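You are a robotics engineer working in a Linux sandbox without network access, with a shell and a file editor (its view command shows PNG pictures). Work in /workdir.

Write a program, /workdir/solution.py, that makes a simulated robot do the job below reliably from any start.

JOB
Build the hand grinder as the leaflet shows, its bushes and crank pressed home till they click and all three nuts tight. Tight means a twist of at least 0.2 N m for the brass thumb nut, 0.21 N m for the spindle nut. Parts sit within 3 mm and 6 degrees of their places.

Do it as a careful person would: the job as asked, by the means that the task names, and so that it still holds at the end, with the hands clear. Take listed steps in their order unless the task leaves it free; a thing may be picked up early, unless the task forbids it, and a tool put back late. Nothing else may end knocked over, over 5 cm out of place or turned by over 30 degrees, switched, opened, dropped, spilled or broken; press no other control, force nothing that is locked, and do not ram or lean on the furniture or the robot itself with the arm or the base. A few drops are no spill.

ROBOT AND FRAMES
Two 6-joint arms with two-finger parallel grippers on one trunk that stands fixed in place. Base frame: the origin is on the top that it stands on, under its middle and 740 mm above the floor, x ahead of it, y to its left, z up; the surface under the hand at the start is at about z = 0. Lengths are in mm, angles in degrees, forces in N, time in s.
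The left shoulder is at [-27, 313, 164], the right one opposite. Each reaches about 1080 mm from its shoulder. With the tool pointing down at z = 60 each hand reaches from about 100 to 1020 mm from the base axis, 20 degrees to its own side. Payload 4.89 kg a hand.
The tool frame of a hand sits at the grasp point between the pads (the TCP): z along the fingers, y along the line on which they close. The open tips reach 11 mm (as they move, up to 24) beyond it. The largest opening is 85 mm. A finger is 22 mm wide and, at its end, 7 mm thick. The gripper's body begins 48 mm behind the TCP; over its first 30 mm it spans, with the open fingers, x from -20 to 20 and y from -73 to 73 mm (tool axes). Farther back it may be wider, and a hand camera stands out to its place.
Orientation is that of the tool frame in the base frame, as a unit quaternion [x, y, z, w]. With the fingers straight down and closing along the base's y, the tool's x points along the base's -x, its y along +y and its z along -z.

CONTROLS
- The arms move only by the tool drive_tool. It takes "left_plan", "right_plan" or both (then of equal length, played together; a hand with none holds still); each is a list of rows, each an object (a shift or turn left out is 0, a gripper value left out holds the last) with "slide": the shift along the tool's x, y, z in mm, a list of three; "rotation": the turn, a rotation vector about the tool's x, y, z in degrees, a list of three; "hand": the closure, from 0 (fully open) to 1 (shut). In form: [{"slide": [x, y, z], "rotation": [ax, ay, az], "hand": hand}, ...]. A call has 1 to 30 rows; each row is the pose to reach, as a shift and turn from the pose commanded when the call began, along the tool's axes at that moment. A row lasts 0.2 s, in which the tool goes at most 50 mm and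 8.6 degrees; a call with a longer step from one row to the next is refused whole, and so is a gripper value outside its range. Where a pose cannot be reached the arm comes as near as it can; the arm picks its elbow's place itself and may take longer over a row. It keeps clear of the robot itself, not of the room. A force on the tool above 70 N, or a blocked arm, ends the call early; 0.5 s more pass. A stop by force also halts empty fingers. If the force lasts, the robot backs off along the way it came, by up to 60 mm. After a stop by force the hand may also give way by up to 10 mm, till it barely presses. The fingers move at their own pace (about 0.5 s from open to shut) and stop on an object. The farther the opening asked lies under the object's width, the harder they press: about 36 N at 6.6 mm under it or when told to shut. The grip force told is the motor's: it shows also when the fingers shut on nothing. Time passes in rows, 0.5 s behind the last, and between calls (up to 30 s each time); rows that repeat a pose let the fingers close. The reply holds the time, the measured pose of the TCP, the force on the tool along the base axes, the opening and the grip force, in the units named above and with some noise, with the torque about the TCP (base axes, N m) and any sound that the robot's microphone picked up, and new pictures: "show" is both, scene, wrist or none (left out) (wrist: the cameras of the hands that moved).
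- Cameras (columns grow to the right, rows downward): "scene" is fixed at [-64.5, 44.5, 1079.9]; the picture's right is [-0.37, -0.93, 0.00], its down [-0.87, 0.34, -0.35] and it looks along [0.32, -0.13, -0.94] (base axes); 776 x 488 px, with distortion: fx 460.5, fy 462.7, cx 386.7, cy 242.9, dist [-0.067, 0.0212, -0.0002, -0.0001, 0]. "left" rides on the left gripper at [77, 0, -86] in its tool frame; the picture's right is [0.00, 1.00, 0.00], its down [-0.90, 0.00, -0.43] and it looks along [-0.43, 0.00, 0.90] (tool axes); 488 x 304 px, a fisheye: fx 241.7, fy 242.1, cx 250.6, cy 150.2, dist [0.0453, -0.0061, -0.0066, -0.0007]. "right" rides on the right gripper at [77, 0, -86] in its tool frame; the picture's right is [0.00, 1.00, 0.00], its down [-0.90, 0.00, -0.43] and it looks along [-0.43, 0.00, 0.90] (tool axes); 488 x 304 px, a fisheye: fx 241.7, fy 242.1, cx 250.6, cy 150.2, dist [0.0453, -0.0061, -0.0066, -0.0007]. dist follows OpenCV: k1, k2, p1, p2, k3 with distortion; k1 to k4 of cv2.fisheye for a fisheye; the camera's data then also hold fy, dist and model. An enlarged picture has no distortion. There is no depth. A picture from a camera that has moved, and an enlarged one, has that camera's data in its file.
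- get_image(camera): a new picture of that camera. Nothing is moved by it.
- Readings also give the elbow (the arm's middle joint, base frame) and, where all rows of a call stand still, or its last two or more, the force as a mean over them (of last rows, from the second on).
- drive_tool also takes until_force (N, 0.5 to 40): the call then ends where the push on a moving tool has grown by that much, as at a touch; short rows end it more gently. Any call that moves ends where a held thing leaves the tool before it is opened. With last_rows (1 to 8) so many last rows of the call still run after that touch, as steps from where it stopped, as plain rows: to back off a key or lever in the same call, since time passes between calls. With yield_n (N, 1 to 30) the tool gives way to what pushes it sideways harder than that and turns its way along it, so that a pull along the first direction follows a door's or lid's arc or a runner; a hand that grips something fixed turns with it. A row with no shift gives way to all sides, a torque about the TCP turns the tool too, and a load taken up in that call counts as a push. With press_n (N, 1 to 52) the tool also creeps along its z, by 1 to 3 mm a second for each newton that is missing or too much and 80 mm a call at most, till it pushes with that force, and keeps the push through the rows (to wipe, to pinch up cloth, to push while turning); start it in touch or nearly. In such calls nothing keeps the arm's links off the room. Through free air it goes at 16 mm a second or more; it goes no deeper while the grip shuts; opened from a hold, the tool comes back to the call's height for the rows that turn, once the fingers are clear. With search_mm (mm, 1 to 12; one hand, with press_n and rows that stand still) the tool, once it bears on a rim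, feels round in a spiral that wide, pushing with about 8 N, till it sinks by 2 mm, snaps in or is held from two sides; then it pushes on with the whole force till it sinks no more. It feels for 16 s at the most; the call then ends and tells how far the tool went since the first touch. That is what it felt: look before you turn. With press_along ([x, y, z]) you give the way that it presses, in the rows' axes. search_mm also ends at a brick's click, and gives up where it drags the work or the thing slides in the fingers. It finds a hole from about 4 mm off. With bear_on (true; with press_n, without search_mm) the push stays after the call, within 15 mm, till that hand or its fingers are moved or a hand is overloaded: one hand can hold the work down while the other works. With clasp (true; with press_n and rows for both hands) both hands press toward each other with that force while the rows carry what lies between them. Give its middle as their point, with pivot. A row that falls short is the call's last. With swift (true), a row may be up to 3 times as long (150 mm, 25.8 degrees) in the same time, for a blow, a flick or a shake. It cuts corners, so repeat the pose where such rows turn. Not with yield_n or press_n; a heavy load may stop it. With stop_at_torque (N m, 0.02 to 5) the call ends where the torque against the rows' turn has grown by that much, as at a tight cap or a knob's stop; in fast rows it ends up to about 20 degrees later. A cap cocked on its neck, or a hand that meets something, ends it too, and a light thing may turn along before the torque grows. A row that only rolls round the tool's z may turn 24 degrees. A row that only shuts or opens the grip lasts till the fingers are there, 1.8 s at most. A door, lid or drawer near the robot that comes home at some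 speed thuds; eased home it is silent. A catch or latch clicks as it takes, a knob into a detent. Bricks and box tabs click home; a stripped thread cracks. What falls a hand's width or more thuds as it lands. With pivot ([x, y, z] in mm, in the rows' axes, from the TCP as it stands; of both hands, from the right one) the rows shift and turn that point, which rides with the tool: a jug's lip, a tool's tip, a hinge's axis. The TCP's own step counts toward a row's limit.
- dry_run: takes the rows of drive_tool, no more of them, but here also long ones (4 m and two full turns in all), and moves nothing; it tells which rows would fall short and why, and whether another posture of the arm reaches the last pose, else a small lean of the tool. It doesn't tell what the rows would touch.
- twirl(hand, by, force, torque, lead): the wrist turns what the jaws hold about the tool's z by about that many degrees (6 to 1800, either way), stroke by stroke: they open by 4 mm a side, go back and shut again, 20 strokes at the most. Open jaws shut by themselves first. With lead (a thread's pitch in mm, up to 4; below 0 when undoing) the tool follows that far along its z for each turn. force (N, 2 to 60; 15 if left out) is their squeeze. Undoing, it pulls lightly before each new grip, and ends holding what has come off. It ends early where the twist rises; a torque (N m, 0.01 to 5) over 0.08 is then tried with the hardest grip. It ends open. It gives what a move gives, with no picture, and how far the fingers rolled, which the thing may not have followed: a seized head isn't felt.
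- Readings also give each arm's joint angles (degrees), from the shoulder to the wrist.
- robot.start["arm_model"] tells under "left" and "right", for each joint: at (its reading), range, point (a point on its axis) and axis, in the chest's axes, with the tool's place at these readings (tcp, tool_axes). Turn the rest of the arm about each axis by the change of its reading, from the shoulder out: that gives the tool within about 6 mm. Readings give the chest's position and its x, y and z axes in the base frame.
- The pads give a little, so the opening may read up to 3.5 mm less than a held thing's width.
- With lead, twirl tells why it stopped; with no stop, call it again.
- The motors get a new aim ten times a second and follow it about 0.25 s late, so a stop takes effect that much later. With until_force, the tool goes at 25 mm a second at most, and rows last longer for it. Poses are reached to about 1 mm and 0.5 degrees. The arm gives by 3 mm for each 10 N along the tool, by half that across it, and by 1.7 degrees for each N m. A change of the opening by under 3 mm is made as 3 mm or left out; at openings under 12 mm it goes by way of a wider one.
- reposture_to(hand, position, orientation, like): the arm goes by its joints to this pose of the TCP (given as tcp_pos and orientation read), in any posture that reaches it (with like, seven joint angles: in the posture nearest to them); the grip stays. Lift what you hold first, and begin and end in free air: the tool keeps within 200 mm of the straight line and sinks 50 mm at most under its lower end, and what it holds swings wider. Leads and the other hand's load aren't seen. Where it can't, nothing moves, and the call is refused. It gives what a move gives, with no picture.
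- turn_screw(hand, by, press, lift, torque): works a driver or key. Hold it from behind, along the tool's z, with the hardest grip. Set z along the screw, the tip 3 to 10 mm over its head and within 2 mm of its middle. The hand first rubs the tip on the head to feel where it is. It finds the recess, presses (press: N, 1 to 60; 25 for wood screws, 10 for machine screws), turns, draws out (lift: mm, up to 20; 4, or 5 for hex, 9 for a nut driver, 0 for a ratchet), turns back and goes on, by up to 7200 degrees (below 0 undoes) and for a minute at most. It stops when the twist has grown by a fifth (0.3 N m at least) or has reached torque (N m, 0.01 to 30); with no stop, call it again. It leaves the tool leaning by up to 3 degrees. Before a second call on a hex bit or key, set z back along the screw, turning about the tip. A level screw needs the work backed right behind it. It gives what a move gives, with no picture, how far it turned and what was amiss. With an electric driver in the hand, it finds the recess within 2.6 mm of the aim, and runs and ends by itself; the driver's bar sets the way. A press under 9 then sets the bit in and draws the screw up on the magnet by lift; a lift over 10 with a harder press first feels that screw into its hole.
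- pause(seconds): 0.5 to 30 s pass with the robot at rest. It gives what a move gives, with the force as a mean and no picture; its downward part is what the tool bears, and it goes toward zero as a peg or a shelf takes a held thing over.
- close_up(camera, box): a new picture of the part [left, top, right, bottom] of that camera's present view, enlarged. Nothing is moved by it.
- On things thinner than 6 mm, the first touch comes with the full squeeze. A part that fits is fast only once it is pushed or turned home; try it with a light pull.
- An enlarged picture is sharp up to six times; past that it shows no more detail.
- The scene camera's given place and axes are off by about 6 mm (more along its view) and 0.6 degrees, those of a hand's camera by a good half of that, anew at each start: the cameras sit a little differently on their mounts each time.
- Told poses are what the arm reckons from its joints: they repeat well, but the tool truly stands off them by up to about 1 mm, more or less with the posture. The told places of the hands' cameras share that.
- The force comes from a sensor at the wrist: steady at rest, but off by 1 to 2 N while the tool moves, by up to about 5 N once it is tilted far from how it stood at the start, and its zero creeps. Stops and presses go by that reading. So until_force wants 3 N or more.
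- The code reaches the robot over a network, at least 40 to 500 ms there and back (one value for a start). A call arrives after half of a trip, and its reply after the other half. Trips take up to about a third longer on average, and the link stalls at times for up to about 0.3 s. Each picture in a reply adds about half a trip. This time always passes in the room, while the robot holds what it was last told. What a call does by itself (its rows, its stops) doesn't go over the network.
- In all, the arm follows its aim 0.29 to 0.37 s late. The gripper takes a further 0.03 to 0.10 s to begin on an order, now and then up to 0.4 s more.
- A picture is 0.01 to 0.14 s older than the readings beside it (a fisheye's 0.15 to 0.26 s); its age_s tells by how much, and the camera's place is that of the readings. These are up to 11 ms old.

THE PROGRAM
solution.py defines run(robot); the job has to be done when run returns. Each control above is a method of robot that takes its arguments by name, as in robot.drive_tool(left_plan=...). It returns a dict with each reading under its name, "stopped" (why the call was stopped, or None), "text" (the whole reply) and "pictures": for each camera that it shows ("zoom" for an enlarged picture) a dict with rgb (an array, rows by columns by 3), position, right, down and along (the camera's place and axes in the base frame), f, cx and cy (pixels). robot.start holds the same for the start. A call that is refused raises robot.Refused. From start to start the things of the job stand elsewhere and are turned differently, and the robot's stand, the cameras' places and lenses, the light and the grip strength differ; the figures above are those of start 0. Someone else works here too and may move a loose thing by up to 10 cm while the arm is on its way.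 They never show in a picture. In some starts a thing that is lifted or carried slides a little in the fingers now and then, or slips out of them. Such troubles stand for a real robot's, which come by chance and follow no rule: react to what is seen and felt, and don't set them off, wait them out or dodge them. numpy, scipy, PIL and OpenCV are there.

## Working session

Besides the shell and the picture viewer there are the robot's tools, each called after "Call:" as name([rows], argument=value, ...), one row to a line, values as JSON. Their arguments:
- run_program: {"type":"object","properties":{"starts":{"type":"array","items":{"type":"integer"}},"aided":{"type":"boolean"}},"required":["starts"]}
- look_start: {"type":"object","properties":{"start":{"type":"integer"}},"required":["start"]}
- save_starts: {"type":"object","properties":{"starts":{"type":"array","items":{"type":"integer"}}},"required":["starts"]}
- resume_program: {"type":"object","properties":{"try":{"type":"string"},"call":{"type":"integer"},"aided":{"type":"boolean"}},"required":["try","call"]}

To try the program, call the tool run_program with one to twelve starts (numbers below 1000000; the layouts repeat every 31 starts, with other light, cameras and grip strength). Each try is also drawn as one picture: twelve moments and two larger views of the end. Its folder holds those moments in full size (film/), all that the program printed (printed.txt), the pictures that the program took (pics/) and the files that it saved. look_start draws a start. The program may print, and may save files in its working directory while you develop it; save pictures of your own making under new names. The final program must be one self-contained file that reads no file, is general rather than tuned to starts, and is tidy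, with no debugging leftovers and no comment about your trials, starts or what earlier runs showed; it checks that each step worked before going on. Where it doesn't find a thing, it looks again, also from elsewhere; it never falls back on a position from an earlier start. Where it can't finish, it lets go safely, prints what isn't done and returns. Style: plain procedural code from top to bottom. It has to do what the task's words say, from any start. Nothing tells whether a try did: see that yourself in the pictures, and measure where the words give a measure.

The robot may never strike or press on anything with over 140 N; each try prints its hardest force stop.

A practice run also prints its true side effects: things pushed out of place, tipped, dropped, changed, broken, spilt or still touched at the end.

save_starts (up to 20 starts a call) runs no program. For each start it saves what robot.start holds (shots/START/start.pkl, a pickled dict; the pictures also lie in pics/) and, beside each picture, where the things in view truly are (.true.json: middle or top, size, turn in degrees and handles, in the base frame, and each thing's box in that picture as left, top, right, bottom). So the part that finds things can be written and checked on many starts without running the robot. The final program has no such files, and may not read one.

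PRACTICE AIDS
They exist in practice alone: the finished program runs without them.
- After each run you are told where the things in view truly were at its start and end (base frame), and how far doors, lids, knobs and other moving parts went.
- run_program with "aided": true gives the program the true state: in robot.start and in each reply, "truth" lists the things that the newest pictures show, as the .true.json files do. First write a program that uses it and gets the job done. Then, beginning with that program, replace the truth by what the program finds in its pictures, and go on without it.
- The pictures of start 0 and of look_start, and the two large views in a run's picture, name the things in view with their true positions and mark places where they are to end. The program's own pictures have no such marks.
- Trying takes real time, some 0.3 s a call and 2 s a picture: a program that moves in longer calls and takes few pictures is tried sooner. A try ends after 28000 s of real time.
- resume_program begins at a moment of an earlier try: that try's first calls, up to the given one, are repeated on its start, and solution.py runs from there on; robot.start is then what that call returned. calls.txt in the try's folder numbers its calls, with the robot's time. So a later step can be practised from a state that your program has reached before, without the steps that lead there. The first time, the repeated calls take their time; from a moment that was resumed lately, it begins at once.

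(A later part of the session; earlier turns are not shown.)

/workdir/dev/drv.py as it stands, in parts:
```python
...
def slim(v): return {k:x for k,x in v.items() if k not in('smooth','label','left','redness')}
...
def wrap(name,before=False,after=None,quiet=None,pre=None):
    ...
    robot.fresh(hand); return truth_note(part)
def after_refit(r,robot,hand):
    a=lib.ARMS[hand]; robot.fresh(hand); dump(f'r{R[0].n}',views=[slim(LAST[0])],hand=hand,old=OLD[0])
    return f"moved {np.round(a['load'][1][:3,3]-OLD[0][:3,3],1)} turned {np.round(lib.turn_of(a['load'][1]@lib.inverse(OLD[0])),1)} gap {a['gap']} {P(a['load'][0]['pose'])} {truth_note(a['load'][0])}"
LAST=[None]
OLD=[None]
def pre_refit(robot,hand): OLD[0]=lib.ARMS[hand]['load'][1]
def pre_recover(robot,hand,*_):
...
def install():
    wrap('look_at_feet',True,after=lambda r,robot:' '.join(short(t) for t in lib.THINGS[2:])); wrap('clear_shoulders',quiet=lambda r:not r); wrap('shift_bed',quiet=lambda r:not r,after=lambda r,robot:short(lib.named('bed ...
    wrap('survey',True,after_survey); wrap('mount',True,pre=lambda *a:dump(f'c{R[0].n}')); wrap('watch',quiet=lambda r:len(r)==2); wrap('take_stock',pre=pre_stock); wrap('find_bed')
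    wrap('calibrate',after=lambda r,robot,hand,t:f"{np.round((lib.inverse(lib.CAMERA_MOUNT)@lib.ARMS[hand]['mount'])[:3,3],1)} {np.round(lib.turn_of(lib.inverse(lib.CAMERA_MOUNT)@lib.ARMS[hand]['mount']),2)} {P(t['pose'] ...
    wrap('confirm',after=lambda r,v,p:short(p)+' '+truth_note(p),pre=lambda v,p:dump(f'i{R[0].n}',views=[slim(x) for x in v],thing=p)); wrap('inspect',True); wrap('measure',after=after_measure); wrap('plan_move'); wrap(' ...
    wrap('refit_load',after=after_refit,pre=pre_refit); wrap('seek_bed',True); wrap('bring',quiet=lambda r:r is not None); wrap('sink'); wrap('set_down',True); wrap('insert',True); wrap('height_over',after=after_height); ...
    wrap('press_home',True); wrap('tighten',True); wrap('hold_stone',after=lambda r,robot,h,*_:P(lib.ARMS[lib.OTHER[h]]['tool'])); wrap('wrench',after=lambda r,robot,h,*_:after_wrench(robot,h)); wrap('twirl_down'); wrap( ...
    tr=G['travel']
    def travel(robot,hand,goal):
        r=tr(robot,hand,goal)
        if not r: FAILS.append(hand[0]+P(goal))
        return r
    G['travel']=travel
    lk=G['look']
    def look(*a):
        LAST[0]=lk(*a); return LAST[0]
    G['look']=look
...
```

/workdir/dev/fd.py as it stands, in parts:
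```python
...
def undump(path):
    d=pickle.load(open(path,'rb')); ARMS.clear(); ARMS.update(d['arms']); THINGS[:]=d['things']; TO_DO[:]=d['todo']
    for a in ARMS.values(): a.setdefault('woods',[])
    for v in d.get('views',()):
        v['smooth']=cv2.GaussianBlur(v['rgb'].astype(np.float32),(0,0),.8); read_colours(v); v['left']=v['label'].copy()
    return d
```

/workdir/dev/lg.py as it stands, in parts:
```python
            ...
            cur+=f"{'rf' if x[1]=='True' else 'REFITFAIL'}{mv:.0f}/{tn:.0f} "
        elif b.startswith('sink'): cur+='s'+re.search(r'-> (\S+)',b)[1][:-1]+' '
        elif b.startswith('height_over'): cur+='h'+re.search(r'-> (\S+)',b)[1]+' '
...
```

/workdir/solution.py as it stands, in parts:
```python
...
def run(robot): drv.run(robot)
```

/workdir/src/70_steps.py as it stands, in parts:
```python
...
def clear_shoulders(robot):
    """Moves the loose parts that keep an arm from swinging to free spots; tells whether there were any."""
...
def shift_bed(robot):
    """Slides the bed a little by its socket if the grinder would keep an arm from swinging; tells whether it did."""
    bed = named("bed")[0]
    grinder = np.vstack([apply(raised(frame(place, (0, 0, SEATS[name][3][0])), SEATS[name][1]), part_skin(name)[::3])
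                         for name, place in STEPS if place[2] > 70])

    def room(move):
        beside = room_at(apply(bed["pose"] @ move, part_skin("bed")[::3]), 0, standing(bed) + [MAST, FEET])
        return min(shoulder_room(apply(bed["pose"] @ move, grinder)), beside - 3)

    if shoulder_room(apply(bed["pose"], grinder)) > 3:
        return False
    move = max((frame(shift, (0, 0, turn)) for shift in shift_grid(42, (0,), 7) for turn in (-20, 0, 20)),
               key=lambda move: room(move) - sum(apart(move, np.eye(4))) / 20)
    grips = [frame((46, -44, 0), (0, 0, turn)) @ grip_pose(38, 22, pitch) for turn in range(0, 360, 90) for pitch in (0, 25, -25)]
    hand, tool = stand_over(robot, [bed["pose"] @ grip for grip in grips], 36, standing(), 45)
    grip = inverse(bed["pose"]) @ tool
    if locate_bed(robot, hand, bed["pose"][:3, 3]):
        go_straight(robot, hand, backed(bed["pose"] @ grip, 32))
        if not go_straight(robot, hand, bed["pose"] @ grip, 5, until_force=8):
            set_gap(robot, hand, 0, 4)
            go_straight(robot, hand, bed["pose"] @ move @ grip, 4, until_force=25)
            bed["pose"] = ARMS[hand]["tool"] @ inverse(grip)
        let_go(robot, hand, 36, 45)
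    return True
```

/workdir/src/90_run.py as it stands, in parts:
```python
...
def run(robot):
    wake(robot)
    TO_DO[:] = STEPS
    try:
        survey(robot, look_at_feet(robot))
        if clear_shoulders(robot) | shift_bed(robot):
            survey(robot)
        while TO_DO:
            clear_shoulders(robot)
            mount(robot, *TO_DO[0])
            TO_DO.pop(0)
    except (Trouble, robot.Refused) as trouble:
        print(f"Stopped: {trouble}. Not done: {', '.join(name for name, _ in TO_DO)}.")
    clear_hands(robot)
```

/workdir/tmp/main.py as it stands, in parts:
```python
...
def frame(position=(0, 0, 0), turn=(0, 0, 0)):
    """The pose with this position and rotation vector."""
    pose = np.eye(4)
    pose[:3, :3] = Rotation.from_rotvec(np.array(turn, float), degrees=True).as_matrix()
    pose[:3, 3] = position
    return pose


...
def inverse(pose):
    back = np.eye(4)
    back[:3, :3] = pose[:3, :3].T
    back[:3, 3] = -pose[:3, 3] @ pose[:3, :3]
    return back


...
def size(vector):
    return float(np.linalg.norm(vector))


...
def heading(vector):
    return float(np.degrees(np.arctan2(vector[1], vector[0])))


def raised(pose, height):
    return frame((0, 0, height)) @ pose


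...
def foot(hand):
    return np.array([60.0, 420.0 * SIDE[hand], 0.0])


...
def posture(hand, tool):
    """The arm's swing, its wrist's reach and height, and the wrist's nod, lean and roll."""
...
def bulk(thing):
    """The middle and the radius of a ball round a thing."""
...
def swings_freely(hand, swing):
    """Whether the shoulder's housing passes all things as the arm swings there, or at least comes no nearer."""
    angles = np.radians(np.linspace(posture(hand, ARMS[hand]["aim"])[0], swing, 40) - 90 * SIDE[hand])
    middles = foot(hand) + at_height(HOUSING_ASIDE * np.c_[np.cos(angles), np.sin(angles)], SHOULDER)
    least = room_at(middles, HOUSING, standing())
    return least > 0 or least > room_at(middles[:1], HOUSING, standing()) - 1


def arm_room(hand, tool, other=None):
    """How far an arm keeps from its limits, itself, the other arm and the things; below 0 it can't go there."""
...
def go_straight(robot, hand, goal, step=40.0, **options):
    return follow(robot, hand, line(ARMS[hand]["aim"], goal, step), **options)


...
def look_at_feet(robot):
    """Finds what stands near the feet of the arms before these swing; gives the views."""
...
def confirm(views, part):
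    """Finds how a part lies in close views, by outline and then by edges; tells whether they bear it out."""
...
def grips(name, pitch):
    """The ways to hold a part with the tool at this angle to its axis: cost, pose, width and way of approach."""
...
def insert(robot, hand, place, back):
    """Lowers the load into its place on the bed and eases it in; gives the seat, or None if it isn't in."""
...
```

```bash
cd /workdir; grep -v "measure(" runs/041_start5/log.txt | sed -n '1,45p' | cut -c1-250 | grep -v "take_stock\|watch(\|inspect(" ; grep "take_stock" runs/041_start5/log.txt | head -1 | cut -c1-1500
```

```text
[0 0s] look_at_feet() 
[8 10s] look_at_feet -> 4views stone(66.6,-118.5,-0.0 t0.0 y-5)s0.76 drive gear(135.9,534.2,0.0 t0.0 y8)s0.86 thumb nut(364.1,-304.7,0.0 t0.0 y8)s0.97 bush(267.9,343.6,-0.0 t0.0 y-17)s0.96 bush(298.0,490.2,0.0 t0.0 y-10)s0.94 double gear(-10.7,-624.4
[8 10s] survey(4views) 
[23 43s]   DRY  row 4, 5, 6, 7, 8, 9 (row 4: the arm would meet the robot's body; short by 21.0 mm and 6.0 degrees; another posture of th 
[32 66s]  find_bed(10views) -> bed(177.3,187.2,-0.0 t0.0 y-27)s0.90   
[71 135s]  calibrate(left bed(177.3,187.2,-0.0 t0.0 y-27)s0.90) -> True [ 0.6 -1.5  2.8] [ 0.22 -0.03  0.21] (177.6,188.9,-0.0 t0.0 y-27)  
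[94 180s]  calibrate(right bed(177.6,188.9,-0.0 t0.0 y-27)s0.90) -> True [-2.  -0.5 -0.8] [-0.07  0.61  0.49] (178.5,189.1,-0.0 t0.0 y-27)  
[94 180s] survey -> None bed(178.5,189.1,-0.0 t0.0 y-27)s0.90 unknown(0.0,0.0,0.0 t0.0 y0) wall(748.0,0.0,0.0 t0.0 y0) leaflet(588.0,246.7,132.0 t70.0 y2) leaflet(684.0,249.3,132.0 t70.0 y2) rack(428.0,420.0,0.0 t0.0 y83) rack(408.0,-124.0,0.0 t0.0 y
[101 214s]   confirm(1views drive gear(132.4,534.9,0.0 t0.0 y0)s0.85) -> True drive gear(133.3,536.1,-0.0 t0.0 y-0)s0.71 true[133.0, 537.0, 46.0] tilt0 yaw-112.0 z[0.0, 92.0]  
[101 214s]  inspect -> drive gear(133.3,536.1,-0.0 t0.0 y-0)s0.71   
[101 214s]   plan_move(drive gear(133.3,536.1,-0.0 t0.0 y-0)s0.71 [48] 30 []) -> plan[right c184 w14 b40 pitch62 tool(147.0,528.4,72.2 t118.0 y151)]  cpu9 
[101 214s]  plan_relay(drive gear(133.3,536.1,-0.0 t0.0 y-0)s0.71 []) -> plan[right c184 w14 b40 pitch62 tool(147.0,528.4,72.2 t118.0 y151)]  cpu9 
[102 225s]  take(drive gear(133.3,536.1,-0.0 t0.0 y-0)s0.71 plan[right c184 w14 b40 pitch62 tool(147.0,528.4,72.2 t118.0 y151)]) -> False gap 26.0   !1 travels failed, first r(177.8,511.2,91.0 t118.0 y151)
[107 236s]   confirm(1views drive gear(133.3,536.1,-0.0 t0.0 y-0)s0.71) -> True drive gear(133.4,536.4,-0.0 t0.0 y-0)s0.72 true[133.0, 537.0, 46.0] tilt0 yaw-112.0 z[0.0, 92.0]  
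[107 236s]  inspect -> drive gear(133.4,536.4,-0.0 t0.0 y-0)s0.72   
[107 236s]   plan_move(drive gear(133.4,536.4,-0.0 t0.0 y-0)s0.72 [48] 30 [[right (147.0,528.4,72.2 t118.0 y151)]]) -> plan[right c209 w14 b40 pitch62 tool(147.3,528.9,72.2 t118.0 y-28)]  cpu7 
[107 236s]  plan_relay(drive gear(133.4,536.4,-0.0 t0.0 y-0)s0.72 [[right (147.0,528.4,72.2 t118.0 y151)]]) -> plan[right c209 w14 b40 pitch62 tool(147.3,528.9,72.2 t118.0 y-28)]  cpu7 
[108 245s]  take(drive gear(133.4,536.4,-0.0 t0.0 y-0)s0.72 plan[right c209 w14 b40 pitch62 tool(147.3,528.9,72.2 t118.0 y-28)]) -> False gap 26.0   !1 travels failed, first r(178.3,512.1,91.0 t118.0 y-28)
[113 256s]   confirm(1views drive gear(133.4,536.4,-0.0 t0.0 y-0)s0.72) -> True drive gear(133.7,536.5,-0.0 t0.0 y-0)s0.72 true[133.0, 537.0, 46.0] tilt0 yaw-112.0 z[0.0, 92.0]  
[113 256s]  inspect -> drive gear(133.7,536.5,-0.0 t0.0 y-0)s0.72   
[113 256s]   plan_move(drive gear(133.7,536.5,-0.0 t0.0 y-0)s0.72 [48] 30 [[right (147.0,528.4,72.2 t118.0 y151)] [right (147.3,528.9,72.2 t118.0 y-28)]]) -> None  cpu6 
[113 256s]  plan_relay(drive gear(133.7,536.5,-0.0 t0.0 y-0)s0.72 [[right (147.0,528.4,72.2 t118.0 y151)] [right (147.3,528.9,72.2 t118.0 y-28)]]) -> None  cpu7 
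[113 256s]  restock([134, 536, 46] 130) 
[123 280s]    DRY row 4, 5, 6, 7, 8, 9, 10, 11, 12, 13, 14, 15, 16, 17 (row 4: the arm would meet the robot's body; short by 31.0 mm and 2.0 
[124 280s]    DRY row 4, 5, 6, 7, 8, 9, 10, 11, 12 (row 4: the arm would meet the robot's body; short by 4.0 mm and 0.0 degrees; another pos  !1 travels failed, first l(204.9,274.8,105.8 t125.5 y90)
[125 280s]    DRY row 4, 5, 6, 7, 8, 9, 10, 11, 12, 13, 14, 15, 16, 17, 18, 19, 20, 21, 22, 23 (row 4: the arm would meet the robot's body;   !1 travels failed, first l(120.4,297.4,105.8 t125.5 y60)
[126 280s]    DRY row 10, 11, 12, 13, 14, 15, 16, 17, 18, 19 (row 10: the arm would meet the robot's body; short by 32.0 mm and 6.0 degrees;  !1 travels failed, first l(299.0,280.9,58.8 t110.5 y120)
[127 280s]    DRY row 4, 5, 6, 7, 8, 9, 10, 11, 12, 13, 14, 15, 16, 17, 18, 19, 20, 21, 22, 23 (row 4: the arm would meet the robot's body;   !1 travels failed, first l(204.9,235.9,147.5 t125.5 y90)
[131 296s]  restock -> []  cpu7 
[131 296s] clear_shoulders() -> True  cpu35 
[139 312s]  drive_tool left {'until_force': 25} p=[204.9, 121.6, 61.1] F=[3.5, -6.2, 0.4] T=[-0.1, -0.21, -0.31] gap=16.8 ["stopped in row 5 (left hand): the force on the tool changed by as much as was asked; the commanded pose now lies on the row's 
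[141 316s] shift_bed() -> True bed(179.9,180.9,-0.4 t0.6 y-24)s0.90  
[141 316s] survey() 
[94 180s]  take_stock(13views [177, 187, 0] 1300) -> [bridge(425.2,176.0,0.0 t0.0 y-98)s0.88 stone(66.9,-112.1,0.0 t0.0 y10)s0.72 crank(431.3,-180.4,22.0 t0.0 y-70)s0.65 drive gear(132.4,534.9,0.0 t0.0 y0)s0.85 thumb nut(266.5,-52.3,0.0 t0.0 y0)s0.96 thumb nut(362.9,-301.6,0.0 t0.0 y12)s0.95 thumb nut(644.2,612.0,12.9 t90.0 y167)s0.45 bush(266.5,346.3,0.0 t0.0 y-2)s0.97 bush(362.3,132.5,0.0 t0.0 y10)s0.96 bush(296.8,491.2,-0.0 t0.0 y15)s0.91 double gear(634.9,623.9,43.7 t125.0 y-135)s0.46 double gear(669.9,-323.2,2.5 t32.0 y-177)s0.53 double gear(320.1,612.2,-0.0 t0.0 y5)s0.89 pinion(477.5,358.4,19.0 t98.0 y110)s0.82 tool rest(172.0,14.0,-0.0 t0.0 y145)s0.68 pillar(393.6,-72.0,22.0 t0.0 y-3)s0.81 pillar(375.6,-19.6,22.0 t0.0 y-15)s0.78 flange(545.0,-195.0,0.0 t0.0 y-8)s0.88 flange(129.0,-248.6,0.0 t0.0 y12)s0.88 spindle nut(250.1,30.5,-0.0 t0.0 y-15)s0.90 tool rest(661.0,19.7,4.4 t84.0 y73)s0.62]  cpu18 
```

```bash
cd /workdir; cat > tmp/t18.py <<'EOF'
import sys; sys.path.insert(0,'dev')
from fd import *
d=undump('runs/041_start5/i101.pkl'); p=d['thing']; part=[x for x in THINGS if x['name']==p['name'] and size(x['pose']-p['pose'])<1e-6][0]; V=d['views']
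confirm(V,part)
print({h:np.round(posture(h,a['aim'])) for h,a in ARMS.items()})
print([(t['name'],np.round(bulk(t)[0]).tolist(),round(bulk(t)[1])) for t in THINGS if size(bulk(t)[0]-foot('left'))<330])
for yaw in range(0,360,60):
  for pitch in (0,25,-25):
    c,g,w,b=grips('drive gear',pitch)[0]; tool=part['pose']@frame(turn=(0,0,yaw))@g; st=posture('left',tool)
    print(yaw,pitch,np.round(st),round(arm_room('left',tool),1) if arm_room('left',tool)>-1e9 else 'swing', end=' | ')
  print()
for sw in range(-60,170,15): print(sw,swings_freely('left',sw),end=' ')
EOF
python tmp/t18.py
```

```text
{'left': array([-10., 280., 610.,   0.,  -0.,   0.]), 'right': array([ 35., 280., 610.,   0.,  -0.,   0.])}
[('bed', [174.0, 181.0, 48.0], 130), ('drive gear', [133.0, 536.0, 46.0], 65), ('bush', [266.0, 346.0, 11.0], 19), ('bush', [297.0, 491.0, 11.0], 19), ('double gear', [320.0, 612.0, 34.0], 57), ('clutter', [-16.0, 468.0, 13.0], 34)]
0 0 [ 135.   30.  317.   -0.   -0. -135.] -80.0 | 0 25 [ 72. 166. 297.   8. -24. -70.] -0.3 | 0 -25 [-165.    1.  297.   24.   -6.  166.] -109.0 | 
60 0 [135.  30. 317.  -0.  -0. -75.] -80.0 | 60 25 [ 92. 203. 297.  22. -13. -30.] swing | 60 -25 [140.   1. 297.  -5.  25. -79.] -109.0 | 
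120 0 [135.  30. 317.  -0.  -0. -15.] -80.0 | 120 25 [124. 160. 297.  25.  -2.  -4.] swing | 120 -25 [101.   1. 297. -24.  -8.  18.] -109.0 | 
180 0 [135.  30. 317.  -0.  -0.  45.] -80.0 | 180 25 [-165.    1.  297.   24.   -6.  -14.] -109.0 | 180 -25 [ 72. 166. 297.   8. -24. 110.] -0.3 | 
240 0 [135.  30. 317.  -0.  -0. 105.] -80.0 | 240 25 [140.   1. 297.  -5.  25. 101.] -109.0 | 240 -25 [ 92. 203. 297.  22. -13. 150.] swing | 
300 0 [135.  30. 317.  -0.  -0. 165.] -80.0 | 300 25 [ 101.    1.  297.  -24.   -8. -162.] -109.0 | 300 -25 [124. 160. 297.  25.  -2. 176.] -24.2 | 
-60 True -45 True -30 True -15 True 0 False 15 False 30 False 45 False 60 False 75 False 90 False 105 False 120 False 135 False 150 False 165 False 
```

```bash
cd /workdir; python - <<'EOF'
p='src/90_run.py'; s=open(p).read()
s=s.replace("if clear_shoulders(robot) | shift_bed(robot):","if shift_bed(robot) | clear_shoulders(robot):")
open(p,'w').write(s)
p='src/70_steps.py'; s=open(p).read()
s=s.replace('''go_straight(robot, hand, bed["pose"] @ move @ grip, 4, until_force=25)
            bed["pose"] = ARMS[hand]["tool"] @ inverse(grip)''','''go_straight(robot, hand, raised(bed["pose"] @ move @ grip, 2), 4, until_force=38)
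            moved = ARMS[hand]["tool"] @ inverse(grip)
            bed["pose"] = frame(moved[:3, 3] * (1, 1, 0), (0, 0, heading(moved[:2, 0])))''')
open(p,'w').write(s)
p='dev/drv.py'; s=open(p).read()
s=s.replace("def after_refit(r,robot,hand):","def after_refit(r,robot,hand,side=()):").replace("views=[slim(LAST[0])],hand=hand","views=[slim(v) for v in (*side,LAST[0])],hand=hand").replace("def pre_refit(robot,hand):","def pre_refit(robot,hand,*_):")
s=s.replace("wrap('seek_bed',True);","wrap('seek_bed',True); wrap('look_from_side');")
open(p,'w').write(s)
p='dev/lg.py'; s=open(p).read()
s=s.replace("        elif b.startswith('sink')","        elif b.startswith('look_from_side'): cur+='SIDE ' if '1views' in b else 'NOSIDE '\n        elif b.startswith('sink')")
open(p,'w').write(s)
EOF
python -c "
import sys; sys.path.insert(0,'dev'); import lib"; cat solution.py
```

```text
import sys; sys.path.insert(0,'/workdir/dev')
import drv
def run(robot): drv.run(robot)
```

Call:
run_program(starts=[11,13,2,18,6,1,3,4], aided=true)

```text
start 11: the program ran to its end; ended at 1877 s after 756 calls; force stops 0; side effects: none; picture: runs/042_start11/film.png
truly, at the start (base frame, mm): grinder bed middle [187.0, 93.0, 49.0], turned -86.0 degrees; drive gear middle [218.0, 419.0, 46.0], turned -123.0 degrees; double gear middle [519.0, 334.0, 34.0], turned 172.0 degrees; pinion spindle middle [307.0, 242.0, 56.0], turned 105.0 degrees; spacer pillar middle [446.0, -146.0, 50.0], turned -87.0 degrees; spacer pillar middle [449.0, -201.0, 50.0], turned -87.0 degrees; bridge bar middle [458.0, 74.0, 5.0], turned -81.0 degrees; steel flange middle [532.0, -212.0, 4.0], turned 61.0 degrees; small grindstone middle [351.0, -275.0, 8.0], turned 146.0 degrees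; steel flange middle [648.0, -269.0, 4.0], turned 10.0 degrees; tool rest middle [289.0, -390.0, 42.0], turned 152.0 degrees; bronze bush middle [542.0, 462.0, 11.0], turned 67.0 degrees; bronze bush middle [229.0, 325.0, 11.0], turned 77.0 degrees; bronze bush middle [309.0, 359.0, 11.0], turned 18.0 degrees; brass thumb nut middle [187.0, -92.0, 7.0], turned 149.0 degrees; brass thumb nut middle [293.0, 102.0, 7.0], turned -46.0 degrees
truly, at the end (base frame, mm): grinder bed middle [186.0, 93.0, 49.0], turned -86.0 degrees; drive gear middle [192.0, 140.0, 66.0], turned 94.0 degrees; double gear middle [195.0, 94.0, 54.0], turned -107.0 degrees; pinion spindle middle [198.0, 48.0, 76.0], turned 59.0 degrees; spacer pillar middle [201.0, 1.0, 43.0], turned -41.0 degrees; bridge bar middle [195.0, 94.0, 76.0], turned -86.0 degrees; small grindstone middle [198.0, 47.0, 99.0], turned -142.0 degrees; steel flange middle [198.0, 47.0, 111.0], turned 84.0 degrees; tool rest middle [154.0, 45.0, 57.0], turned -86.0 degrees; brass thumb nut middle [189.0, 185.0, 88.0], turned 135.0 degrees; brass thumb nut middle [201.0, 2.0, 88.0], turned -89.0 degrees; spindle nut middle [198.0, 48.0, 122.0], turned -84.0 degrees; hand crank middle [190.0, 159.0, 126.0], turned -87.0 degrees; peg block middle [452.0, -246.0, 18.0], turned -87.0 degrees
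todo 0 robot 1877s real 1956s cpu 280s pics 154

start 13: the program ran to its end; ended at 2187 s after 895 calls; force stops 0; side effects: none; picture: runs/042_start13/film.png
truly, at the start (base frame, mm): grinder bed middle [193.0, -187.0, 49.0], turned -100.0 degrees; drive gear middle [200.0, 99.0, 46.0], turned 42.0 degrees; double gear middle [340.0, 412.0, 31.0], turned 138.0 degrees; pinion spindle middle [158.0, 177.0, 12.0], turned 56.0 degrees; spacer pillar middle [462.0, -226.0, 50.0], turned -98.0 degrees; spacer pillar middle [454.0, -280.0, 50.0], turned -98.0 degrees; bridge bar middle [395.0, 14.0, 5.0], turned 120.0 degrees; steel flange middle [301.0, -497.0, 4.0], turned -42.0 degrees; small grindstone middle [337.0, -394.0, 8.0], turned -67.0 degrees; steel flange middle [628.0, -415.0, 4.0], turned -71.0 degrees; tool rest middle [473.0, -508.0, 42.0], turned -18.0 degrees; bronze bush middle [233.0, 274.0, 11.0], turned -87.0 degrees; bronze bush middle [295.0, -60.0, 11.0], turned -77.0 degrees; bronze bush middle [435.0, 255.0, 11.0], turned 83.0 degrees; brass thumb nut middle [440.0, -162.0, 7.0], turned -136.0 degrees; brass thumb nut middle [352.0, -282.0, 7.0], turned 8.0 degrees
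truly, at the end (base frame, mm): grinder bed middle [221.0, -166.0, 49.0], turned -83.0 degrees; drive gear middle [224.0, -119.0, 66.0], turned -66.0 degrees; double gear middle [230.0, -165.0, 54.0], turned 164.0 degrees; pinion spindle middle [235.0, -211.0, 76.0], turned -114.0 degrees; bridge bar middle [230.0, -165.0, 76.0], turned 97.0 degrees; small grindstone middle [235.0, -211.0, 99.0], turned 12.0 degrees; steel flange middle [235.0, -211.0, 111.0], turned -37.0 degrees; tool rest middle [191.0, -216.0, 57.0], turned 96.0 degrees; brass thumb nut middle [219.0, -74.0, 88.0], turned -146.0 degrees; brass thumb nut middle [240.0, -257.0, 88.0], turned 14.0 degrees; spindle nut middle [235.0, -211.0, 122.0], turned 135.0 degrees; hand crank middle [222.0, -100.0, 126.0], turned -85.0 degrees; gear block middle [358.0, 256.0, 12.0], turned -94.0 degrees
todo 0 robot 2187s real 2140s cpu 301s pics 179

start 2: the program ran to its end; ended at 1574 s after 694 calls; force stops 0; side effects: none; picture: runs/042_start2/film.png
truly, at the start (base frame, mm): grinder bed middle [312.0, -564.0, 49.0], turned -87.0 degrees; drive gear middle [393.0, -376.0, 46.0], turned 65.0 degrees; double gear middle [188.0, -303.0, 34.0], turned -67.0 degrees; pinion spindle middle [214.0, -588.0, 56.0], turned 91.0 degrees; spacer pillar middle [435.0, -747.0, 50.0], turned -89.0 degrees; spacer pillar middle [436.0, -802.0, 50.0], turned -89.0 degrees; bridge bar middle [442.0, -596.0, 5.0], turned 112.0 degrees; steel flange middle [342.0, -723.0, 4.0], turned -161.0 degrees; small grindstone middle [314.0, -890.0, 8.0], turned -178.0 degrees; steel flange middle [130.0, -661.0, 4.0], turned -29.0 degrees; tool rest middle [327.0, -1045.0, 42.0], turned -123.0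 degrees; bronze bush middle [453.0, -282.0, 11.0], turned 79.0 degrees; bronze bush middle [135.0, -542.0, 11.0], turned 66.0 degrees; brass thumb nut middle [246.0, -719.0, 7.0], turned -97.0 degrees; brass thumb nut middle [310.0, -808.0, 7.0], turned 63.0 degrees; spindle nut middle [233.0, -945.0, 8.0], turned 165.0 degrees
truly, at the end (base frame, mm): grinder bed middle [312.0, -564.0, 49.0], turned -87.0 degrees; drive gear middle [318.0, -518.0, 66.0], turned -75.0 degrees; double gear middle [321.0, -564.0, 54.0], turned 120.0 degrees; pinion spindle middle [323.0, -610.0, 76.0], turned 103.0 degrees; spacer pillar middle [325.0, -655.0, 43.0], turned -110.0 degrees; bridge bar middle [320.0, -564.0, 76.0], turned 93.0 degrees; small grindstone middle [323.0, -610.0, 99.0], turned -162.0 degrees; steel flange middle [323.0, -610.0, 111.0], turned -7.0 degrees; tool rest middle [279.0, -612.0, 57.0], turned -87.0 degrees; bronze bush middle [321.0, -564.0, 27.0], turned 22.0 degrees; brass thumb nut middle [326.0, -655.0, 88.0], turned -93.0 degrees; brass thumb nut middle [316.0, -472.0, 88.0], turned 69.0 degrees; spindle nut middle [323.0, -610.0, 122.0], turned 94.0 degrees; hand crank middle [317.0, -498.0, 126.0], turned -89.0 degrees; regulator knob middle [255.0, 195.0, 10.0], turned -90.0 degrees; peg block middle [436.0, -847.0, 18.0], turned -89.0 degrees
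todo 0 robot 1574s real 1784s cpu 216s pics 148

start 18: the program ran to its end; ended at 1910 s after 790 calls; force stops 0; side effects: none; picture: runs/042_start18/film.png
truly, at the start (base frame, mm): grinder bed middle [271.0, -25.0, 49.0], turned -74.0 degrees; drive gear middle [250.0, 379.0, 46.0], turned 32.0 degrees; double gear middle [410.0, 22.0, 34.0], turned -3.0 degrees; pinion spindle middle [314.0, 136.0, 56.0], turned 7.0 degrees; spacer pillar middle [451.0, -248.0, 50.0], turned -93.0 degrees; spacer pillar middle [448.0, -303.0, 50.0], turned -93.0 degrees; bridge bar middle [97.0, -221.0, 5.0], turned 116.0 degrees; steel flange middle [553.0, -334.0, 4.0], turned -74.0 degrees; small grindstone middle [281.0, -223.0, 8.0], turned -128.0 degrees; steel flange middle [258.0, -395.0, 4.0], turned -78.0 degrees; tool rest middle [284.0, -467.0, 42.0], turned -14.0 degrees; bronze bush middle [206.0, -190.0, 11.0], turned -126.0 degrees; bronze bush middle [302.0, 279.0, 11.0], turned 107.0 degrees; bronze bush middle [121.0, 103.0, 11.0], turned 15.0 degrees; brass thumb nut middle [412.0, -139.0, 7.0], turned 15.0 degrees; brass thumb nut middle [385.0, -58.0, 7.0], turned -34.0 degrees
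truly, at the end (base frame, mm): grinder bed middle [270.0, -25.0, 49.0], turned -74.0 degrees; drive gear middle [266.0, 22.0, 66.0], turned 123.0 degrees; double gear middle [279.0, -22.0, 54.0], turned 44.0 degrees; pinion spindle middle [291.0, -67.0, 76.0], turned 37.0 degrees; spacer pillar middle [304.0, -111.0, 43.0], turned -76.0 degrees; spacer pillar middle [254.0, 66.0, 43.0], turned -32.0 degrees; bridge bar middle [279.0, -23.0, 76.0], turned 106.0 degrees; steel flange middle [291.0, -67.0, 111.0], turned 46.0 degrees; small grindstone middle [291.0, -67.0, 99.0], turned 8.0 degrees; tool rest middle [249.0, -79.0, 57.0], turned 106.0 degrees; brass thumb nut middle [254.0, 66.0, 88.0], turned 15.0 degrees; brass thumb nut middle [304.0, -111.0, 88.0], turned -92.0 degrees; spindle nut middle [291.0, -67.0, 122.0], turned 98.0 degrees; hand crank middle [261.0, 40.0, 126.0], turned -75.0 degrees; peg block middle [446.0, -347.0, 18.0], turned -93.0 degrees; gear block middle [400.0, 220.0, 12.0], turned -90.0 degrees
todo 0 robot 1910s real 2010s cpu 276s pics 155

start 6: the program ran to its end; ended at 2234 s after 871 calls; force stops 0; side effects: none; picture: runs/042_start6/film.png
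truly, at the start (base frame, mm): grinder bed middle [317.0, 73.0, 49.0], turned -83.0 degrees; drive gear middle [547.0, 347.0, 46.0], turned 144.0 degrees; double gear middle [337.0, 446.0, 31.0], turned -143.0 degrees; pinion spindle middle [214.0, -35.0, 56.0], turned 151.0 degrees; spacer pillar middle [430.0, -170.0, 50.0], turned -90.0 degrees; spacer pillar middle [430.0, -225.0, 50.0], turned -90.0 degrees; bridge bar middle [429.0, 70.0, 5.0], turned -91.0 degrees; steel flange middle [198.0, 162.0, 4.0], turned -143.0 degrees; small grindstone middle [201.0, -105.0, 8.0], turned 91.0 degrees; steel flange middle [577.0, -217.0, 4.0], turned -111.0 degrees; tool rest middle [320.0, -368.0, 42.0], turned 149.0 degrees; bronze bush middle [178.0, 245.0, 11.0], turned -117.0 degrees; bronze bush middle [236.0, 250.0, 11.0], turned -97.0 degrees; bronze bush middle [280.0, 317.0, 11.0], turned 83.0 degrees; brass thumb nut middle [217.0, -232.0, 7.0], turned -110.0 degrees; brass thumb nut middle [135.0, -291.0, 7.0], turned -143.0 degrees
truly, at the end (base frame, mm): grinder bed middle [316.0, 73.0, 49.0], turned -83.0 degrees; drive gear middle [319.0, 120.0, 66.0], turned 84.0 degrees; double gear middle [325.0, 74.0, 54.0], turned -22.0 degrees; pinion spindle middle [331.0, 28.0, 76.0], turned 84.0 degrees; spacer pillar middle [337.0, -17.0, 43.0], turned -38.0 degrees; bridge bar middle [325.0, 74.0, 76.0], turned -83.0 degrees; steel flange middle [331.0, 28.0, 87.0], turned 61.0 degrees; small grindstone middle [331.0, 28.0, 99.0], turned -6.0 degrees; steel flange middle [331.0, 28.0, 111.0], turned 48.0 degrees; tool rest middle [287.0, 22.0, 57.0], turned 97.0 degrees; bronze bush middle [331.0, 28.0, 27.0], turned -90.0 degrees; brass thumb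 nut middle [337.0, -17.0, 88.0], turned -118.0 degrees; brass thumb nut middle [313.0, 165.0, 88.0], turned -124.0 degrees; spindle nut middle [331.0, 28.0, 122.0], turned 34.0 degrees; hand crank middle [317.0, 139.0, 126.0], turned -84.0 degrees; peg block middle [430.0, -270.0, 18.0], turned -90.0 degrees
todo 0 robot 2234s real 2183s cpu 302s pics 175

start 1: the program ran to its end; ended at 1934 s after 752 calls; force stops 0; side effects: none; picture: runs/042_start1/film.png
truly, at the start (base frame, mm): grinder bed middle [168.0, -128.0, 49.0], turned 19.0 degrees; drive gear middle [231.0, 67.0, 46.0], turned -4.0 degrees; double gear middle [324.0, 101.0, 34.0], turned -78.0 degrees; pinion spindle middle [234.0, -248.0, 56.0], turned -130.0 degrees; spacer pillar middle [448.0, -298.0, 50.0], turned -90.0 degrees; spacer pillar middle [448.0, -353.0, 50.0], turned -90.0 degrees; bridge bar middle [420.0, -150.0, 5.0], turned -90.0 degrees; steel flange middle [353.0, -104.0, 4.0], turned 52.0 degrees; small grindstone middle [270.0, -457.0, 8.0], turned -4.0 degrees; steel flange middle [327.0, -345.0, 4.0], turned 63.0 degrees; tool rest middle [263.0, -632.0, 42.0], turned -115.0 degrees; bronze bush middle [202.0, -8.0, 11.0], turned 133.0 degrees; bronze bush middle [286.0, 231.0, 11.0], turned -69.0 degrees; bronze bush middle [488.0, 200.0, 11.0], turned 138.0 degrees; brass thumb nut middle [542.0, -413.0, 7.0], turned 25.0 degrees; brass thumb nut middle [341.0, -427.0, 7.0], turned 163.0 degrees
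truly, at the end (base frame, mm): grinder bed middle [167.0, -127.0, 49.0], turned 18.0 degrees; drive gear middle [121.0, -133.0, 66.0], turned -5.0 degrees; double gear middle [165.0, -118.0, 54.0], turned 127.0 degrees; pinion spindle middle [208.0, -104.0, 76.0], turned -79.0 degrees; spacer pillar middle [252.0, -90.0, 43.0], turned -41.0 degrees; spacer pillar middle [77.0, -148.0, 43.0], turned -26.0 degrees; bridge bar middle [165.0, -119.0, 76.0], turned -162.0 degrees; steel flange middle [209.0, -104.0, 87.0], turned 40.0 degrees; small grindstone middle [209.0, -104.0, 99.0], turned 73.0 degrees; steel flange middle [209.0, -104.0, 111.0], turned 126.0 degrees; tool rest middle [222.0, -147.0, 57.0], turned 18.0 degrees; bronze bush middle [208.0, -104.0, 27.0], turned 106.0 degrees; bronze bush middle [121.0, -133.0, 27.0], turned 126.0 degrees; brass thumb nut middle [77.0, -147.0, 88.0], turned 126.0 degrees; brass thumb nut middle [252.0, -90.0, 88.0], turned 166.0 degrees; spindle nut middle [208.0, -104.0, 122.0], turned 168.0 degrees
todo 0 robot 1934s real 2023s cpu 288s pics 141

start 3: the program ran to its end; ended at 1695 s after 757 calls; force stops 0; side effects: none; picture: runs/042_start3/film.png
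truly, at the start (base frame, mm): grinder bed middle [287.0, -31.0, 49.0], turned 70.0 degrees; drive gear middle [353.0, 362.0, 46.0], turned 75.0 degrees; double gear middle [90.0, 204.0, 34.0], turned 27.0 degrees; pinion spindle middle [208.0, 165.0, 56.0], turned 167.0 degrees; spacer pillar middle [465.0, -233.0, 50.0], turned -93.0 degrees; spacer pillar middle [462.0, -288.0, 50.0], turned -93.0 degrees; bridge bar middle [456.0, -70.0, 5.0], turned -86.0 degrees; steel flange middle [348.0, -210.0, 4.0], turned 46.0 degrees; small grindstone middle [340.0, -385.0, 8.0], turned -3.0 degrees; steel flange middle [247.0, -313.0, 4.0], turned 72.0 degrees; tool rest middle [420.0, -518.0, 42.0], turned -168.0 degrees; bronze bush middle [547.0, 224.0, 11.0], turned -51.0 degrees; bronze bush middle [187.0, 294.0, 11.0], turned 169.0 degrees; bronze bush middle [134.0, 46.0, 11.0], turned 98.0 degrees; brass thumb nut middle [92.0, -31.0, 7.0], turned -119.0 degrees; brass thumb nut middle [275.0, -238.0, 7.0], turned 67.0 degrees
truly, at the end (base frame, mm): grinder bed middle [286.0, -31.0, 49.0], turned 69.0 degrees; drive gear middle [262.0, -71.0, 66.0], turned -126.0 degrees; double gear middle [278.0, -28.0, 54.0], turned -150.0 degrees; pinion spindle middle [294.0, 15.0, 76.0], turned 56.0 degrees; spacer pillar middle [311.0, 58.0, 43.0], turned -53.0 degrees; spacer pillar middle [245.0, -114.0, 43.0], turned -53.0 degrees; bridge bar middle [278.0, -28.0, 76.0], turned -111.0 degrees; steel flange middle [294.0, 15.0, 87.0], turned 42.0 degrees; small grindstone middle [294.0, 15.0, 99.0], turned -6.0 degrees; steel flange middle [294.0, 15.0, 111.0], turned 54.0 degrees; tool rest middle [335.0, 0.0, 57.0], turned -111.0 degrees; brass thumb nut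 middle [310.0, 58.0, 88.0], turned -136.0 degrees; brass thumb nut middle [246.0, -114.0, 88.0], turned 64.0 degrees; spindle nut middle [294.0, 15.0, 122.0], turned -31.0 degrees; hand crank middle [255.0, -89.0, 126.0], turned 70.0 degrees; gear block middle [399.0, 253.0, 12.0], turned -97.0 degrees
DROP thumb nut(160.5,9.8,22.4 t0.3 y13)s0.92
todo 0 robot 1695s real 1913s cpu 258s pics 146

start 4: the program ran to its end; ended at 1811 s after 839 calls; force stops 0; side effects: none; picture: runs/042_start4/film.png
truly, at the start (base frame, mm): grinder bed middle [205.0, -48.0, 49.0], turned 78.0 degrees; drive gear middle [163.0, 214.0, 46.0], turned 107.0 degrees; double gear middle [521.0, 187.0, 34.0], turned 11.0 degrees; pinion spindle middle [323.0, -90.0, 56.0], turned 98.0 degrees; spacer pillar middle [439.0, -375.0, 50.0], turned -90.0 degrees; spacer pillar middle [439.0, -430.0, 50.0], turned -90.0 degrees; bridge bar middle [460.0, -196.0, 5.0], turned 93.0 degrees; steel flange middle [356.0, -318.0, 4.0], turned -113.0 degrees; small grindstone middle [273.0, -560.0, 8.0], turned 142.0 degrees; steel flange middle [258.0, -240.0, 4.0], turned -29.0 degrees; tool rest middle [529.0, -535.0, 42.0], turned 176.0 degrees; bronze bush middle [316.0, 10.0, 11.0], turned 53.0 degrees; bronze bush middle [317.0, 161.0, 11.0], turned 6.0 degrees; bronze bush middle [174.0, 125.0, 11.0], turned -136.0 degrees; brass thumb nut middle [109.0, -274.0, 7.0], turned 71.0 degrees; brass thumb nut middle [589.0, -466.0, 7.0], turned 149.0 degrees
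truly, at the end (base frame, mm): grinder bed middle [204.0, -48.0, 49.0], turned 78.0 degrees; drive gear middle [186.0, -91.0, 66.0], turned 0.0 degrees; double gear middle [195.0, -46.0, 54.0], turned 3.0 degrees; pinion spindle middle [205.0, -1.0, 76.0], turned -38.0 degrees; spacer pillar middle [214.0, 44.0, 43.0], turned -26.0 degrees; bridge bar middle [195.0, -46.0, 76.0], turned 78.0 degrees; steel flange middle [205.0, -1.0, 111.0], turned 128.0 degrees; small grindstone middle [205.0, -1.0, 99.0], turned 83.0 degrees; tool rest middle [247.0, -10.0, 57.0], turned -102.0 degrees; bronze bush middle [205.0, -1.0, 27.0], turned 12.0 degrees; brass thumb nut middle [214.0, 44.0, 88.0], turned 69.0 degrees; brass thumb nut middle [176.0, -136.0, 88.0], turned 87.0 degrees; spindle nut middle [205.0, -1.0, 122.0], turned 28.0 degrees; hand crank middle [182.0, -110.0, 126.0], turned 78.0 degrees; battery cell middle [375.0, -915.0, 26.0], turned 90.0 degrees; battery cell middle [375.0, -970.0, 26.0], turned 90.0 degrees
DROP double gear(521.5,187.0,23.6 t0.1 y0)s0.89
DROP bridge(323.0,-165.0,31.7 t0.0 y-93)s0.83
DROP tool rest(317.9,-127.6,22.2 t0.1 y62)s0.71
todo 0 robot 1811s real 2012s cpu 254s pics 158
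```

```bash
cd /workdir; cat > dev/odd.py <<'EOF'
"""Only the steps with something unusual."""
import sys,subprocess,re
for l in subprocess.run(['python','/workdir/dev/lg.py',*sys.argv[1:]],capture_output=True,text=True).stdout.split('\n'):
    l=re.sub(r'\[#\d+ (survey|look_at_feet[^\]]*)\] ','',l); l=re.sub(r'(W-?[\d.]+ ){4,}(?=W)','W.. ',l); l=re.sub(r'(?<= )(\.\d\d ){3,}','... ',l); l=re.sub(r'\[#\d+ (hold_stone|wrench\(\w+)-> True *\] ','',l)
    if l.startswith('==') or re.search(r'CF|NOPLAN|FAIL|LEANT|STOP|\[#|dry|!\d|SIDE|hinf|CRACK|relay|rf([3-9]|\d\d)|/([4-9]|\d\d) |Trace',l): print(l[:430])
EOF
python dev/odd.py 042_start11 042_start13 042_start2 042_start18 042_start6 042_start1 042_start3 042_start4
```

```text
== 042_start11
dry !1 !3 .91 CT.73 Lc47p12 Lc47p12(relay) .91 [#116 set_down(left 56 [48])] rf0/1 s-0.3 [#125 clear_shoulders() -> True  cpu9] 
#326 583s pillar : .83 CT.81 Rc42 .94 .85 rf4/2 s-1.5 ... h-1.11 
#360 647s pillar : .83 CT.77 Rc41 .95 .83 rf3/1 s-1.1 ... h-0.80 
#448 803s thumb nut : .91 !1 CT.96 Lc53 .93 .80 rf0/1 s7.3 ... h7.20 ... h7.10 T T T! ... h-0.18 
#693 1752s tool rest : .85 CT.83 Rc42 .91 .79 rf6/0 s-1.2 ... h0.18 
== 042_start13
.75 [#101 shift_bed() -> True bed(227.9,-162.0,-0.0 t0.0 y-81)s0.90] 
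#275 561s pinion : ... CT.79/t97.5 Rc166p76 .72 .81 dry .85 !1 SIDE rf2/1 s17.3 .81 .82 SIDE rf2/1 s0.5 ... h-0.41 
#396 794s pillar : [#396 restock([229, -165, 0] 900 [pillar])] .85 CT.77 Rc41 .89 .82 rf1/0 s-0.1 ... h-1.14 
== 042_start2
dry !1 !1 
#81 125s bush : .81 CT.92 Rc114p25 .21 TAKEFAIL#91 ... CF1.49 <bush 101.6,-545.8,0.0 #97> [#97 restock([135, -542, 11] 130)] .84 CT.74 Rc131p25 .90 .83 rf1/1 s13.1 .85 NOSIDE rf0/1 s2.7 ... h3.95 snap 
#148 243s bush : ... CT.47 Rc71 .86 .87 rf1/1 s13.7 .86 NOSIDE rf0/1 s13.4 w s2.0 ... h2.23 snap 
== 042_start18
dry .61 !1 ... CT.70 Lc42p12 Lc42p12(relay) .92 [#109 set_down(left 56 [48])] rf0/1 s-0.1 [#118 clear_shoulders() -> True  cpu9] 
== 042_start6
dry !1 !6 
#182 358s bush : dry .80 !1 CT.77 Rc79 .89 .89 rf1/1 s1.8 ... h2.24 snap 
#250 479s double gear : ... CF.84/t31.1 <double gear 351.4,437.4,2.4 #256> ... CF.84/t27.7 <double gear 351.5,438.2,0.5 #256> ... CF.80/t26.0 <double gear 663.7,556.7,0.3 #262> ... CF.40/t31.8 <double gear 663.9,-416.1,2.8 #270> [#270 restock([325, 74, 0] 900 [double gear])] dry .28 !1 ... CT.86/t32.0 Lc62p25 .78 .79 rf0/0 s10.9 w ... h-0.32 
#482 922s bridge : .93 CT.85 Lc51 TAKEFAIL#491 !1 dry !12 .93 !5 CT.84 Rc53 .94 .85 rf0/0 s0.1 ... h-0.35 
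== 042_start1
#264 475s pillar : .79 CT.76 Rc41 .85 .81 rf3/1 s-1.4 ... h-0.82 
#351 641s bridge : .94 CT.91 Rc46 .94 .83 rf3/0 s-0.1 ... h-0.45 
#426 926s thumb nut : .92 CT.96 Rc55 .90 dry dry !1 dry !1 dry !1 dry !1 [#446 bring(right [24] 32 29) -> None  cpu28  !1 travels failed, first r(77.5,-148.2,137.5 t179.9 y-157)] !1 [#446 insert -> None  cpu28] [#446 set_down(right 32 [48])] rf0/1 s-0.7 .91 CT.92 Lc49 .93 .86 rf0/0 s7.3 ... h7.96 ... h7.90 T T T ... h-0.07 ... h0.13 T! ... h-0.14 
#516 1307s flange : .79 !1 CT.74 Rc54 .83 .85 rf0/0 s-0.0 ... h0.46 
== 042_start3
!1 
#375 599s thumb nut : .88 CT.92 Rc56 .91 STOP#399(['stopped in row 5 (right hand): the held thing left the tool; the commanded pose is now t) [#399 insert RAISED Slipped] [#399 DROP thumb nut(160.5,9.8,22.4 t0.3 y13)s0.92 low 22 from bed 124] [#403 restock([161, 10, 29] 130 [thumb nut])] [#415 recover -> None []] .94 CT.90 Rc53 .87 .82 rf0/1 s7.8 ... h7.11 ... h6.93 T T T! ... h-0.79 
#679 1575s tool rest : .84 CT.81 Rc41 .87 .78 rf6/0 s-1.1 ... h-0.20 
#708 1618s crank : ... CT.71 Rc54 .63 .77 rf17/10 s28.7 .81 .69 SIDE rf26/11 s-0.3 ... h0.24 snap 
== 042_start4
#162 259s bush : .82 CT.70 Lc70 .06 TAKEFAIL#173 ... CF1.24 <bush 351.4,163.3,-0.0 #180> [#180 restock([317, 161, 11] 130)] .83 CT.76 Rc75 .88 .83 rf1/1 s2.2 ... h2.06 snap 
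#253 401s double gear : ... CT.89 Lc34 .78 STOP#271(['stopped in row 4 (left hand): the held thing left the tool; the commanded pose is now th) [#271 DROP double gear(521.5,187.0,23.6 t0.1 y0)s0.89 low 24 from bed 400] [#275 restock([521, 187, 58] 130 [double gear])] [#282 recover -> None []] ... CT.92 Lc34 .78 .79 rf1/1 s0.1 ... h-0.11 
#309 483s pillar : .86 CT.74 Rc40 .91 .80 rf4/1 s-1.9 ... h0.01 
#402 634s bridge : .96 CT.83 Rc51 .95 STOP#424(['stopped in row 7 (right hand): the held thing left the tool; the commanded pose is now t) [#424 insert RAISED Slipped] [#424 DROP bridge(323.0,-165.0,31.7 t0.0 y-93)s0.83 low 32 from bed 174] [#428 restock([323, -165, 37] 130 [bridge])] [#435 recover -> None []] ... CT.89 Rc45 .95 .84 rf0/0 s-0.2 ... h-0.64 
#748 1661s tool rest : .85 CT.71 Rc44 .89 STOP#766(['stopped in row 21 (right hand): the held thing left the tool; the commanded pose is now ) [#766 insert RAISED Slipped] [#766 DROP tool rest(317.9,-127.6,22.2 t0.1 y62)s0.71 low 22 from bed 147] [#770 restock([318, -128, 64] 130 [tool rest])] [#777 recover -> None []] .87 CT.68 Rc40 .89 .75 rf2/0 s-1.1 ... h-0.13 
```

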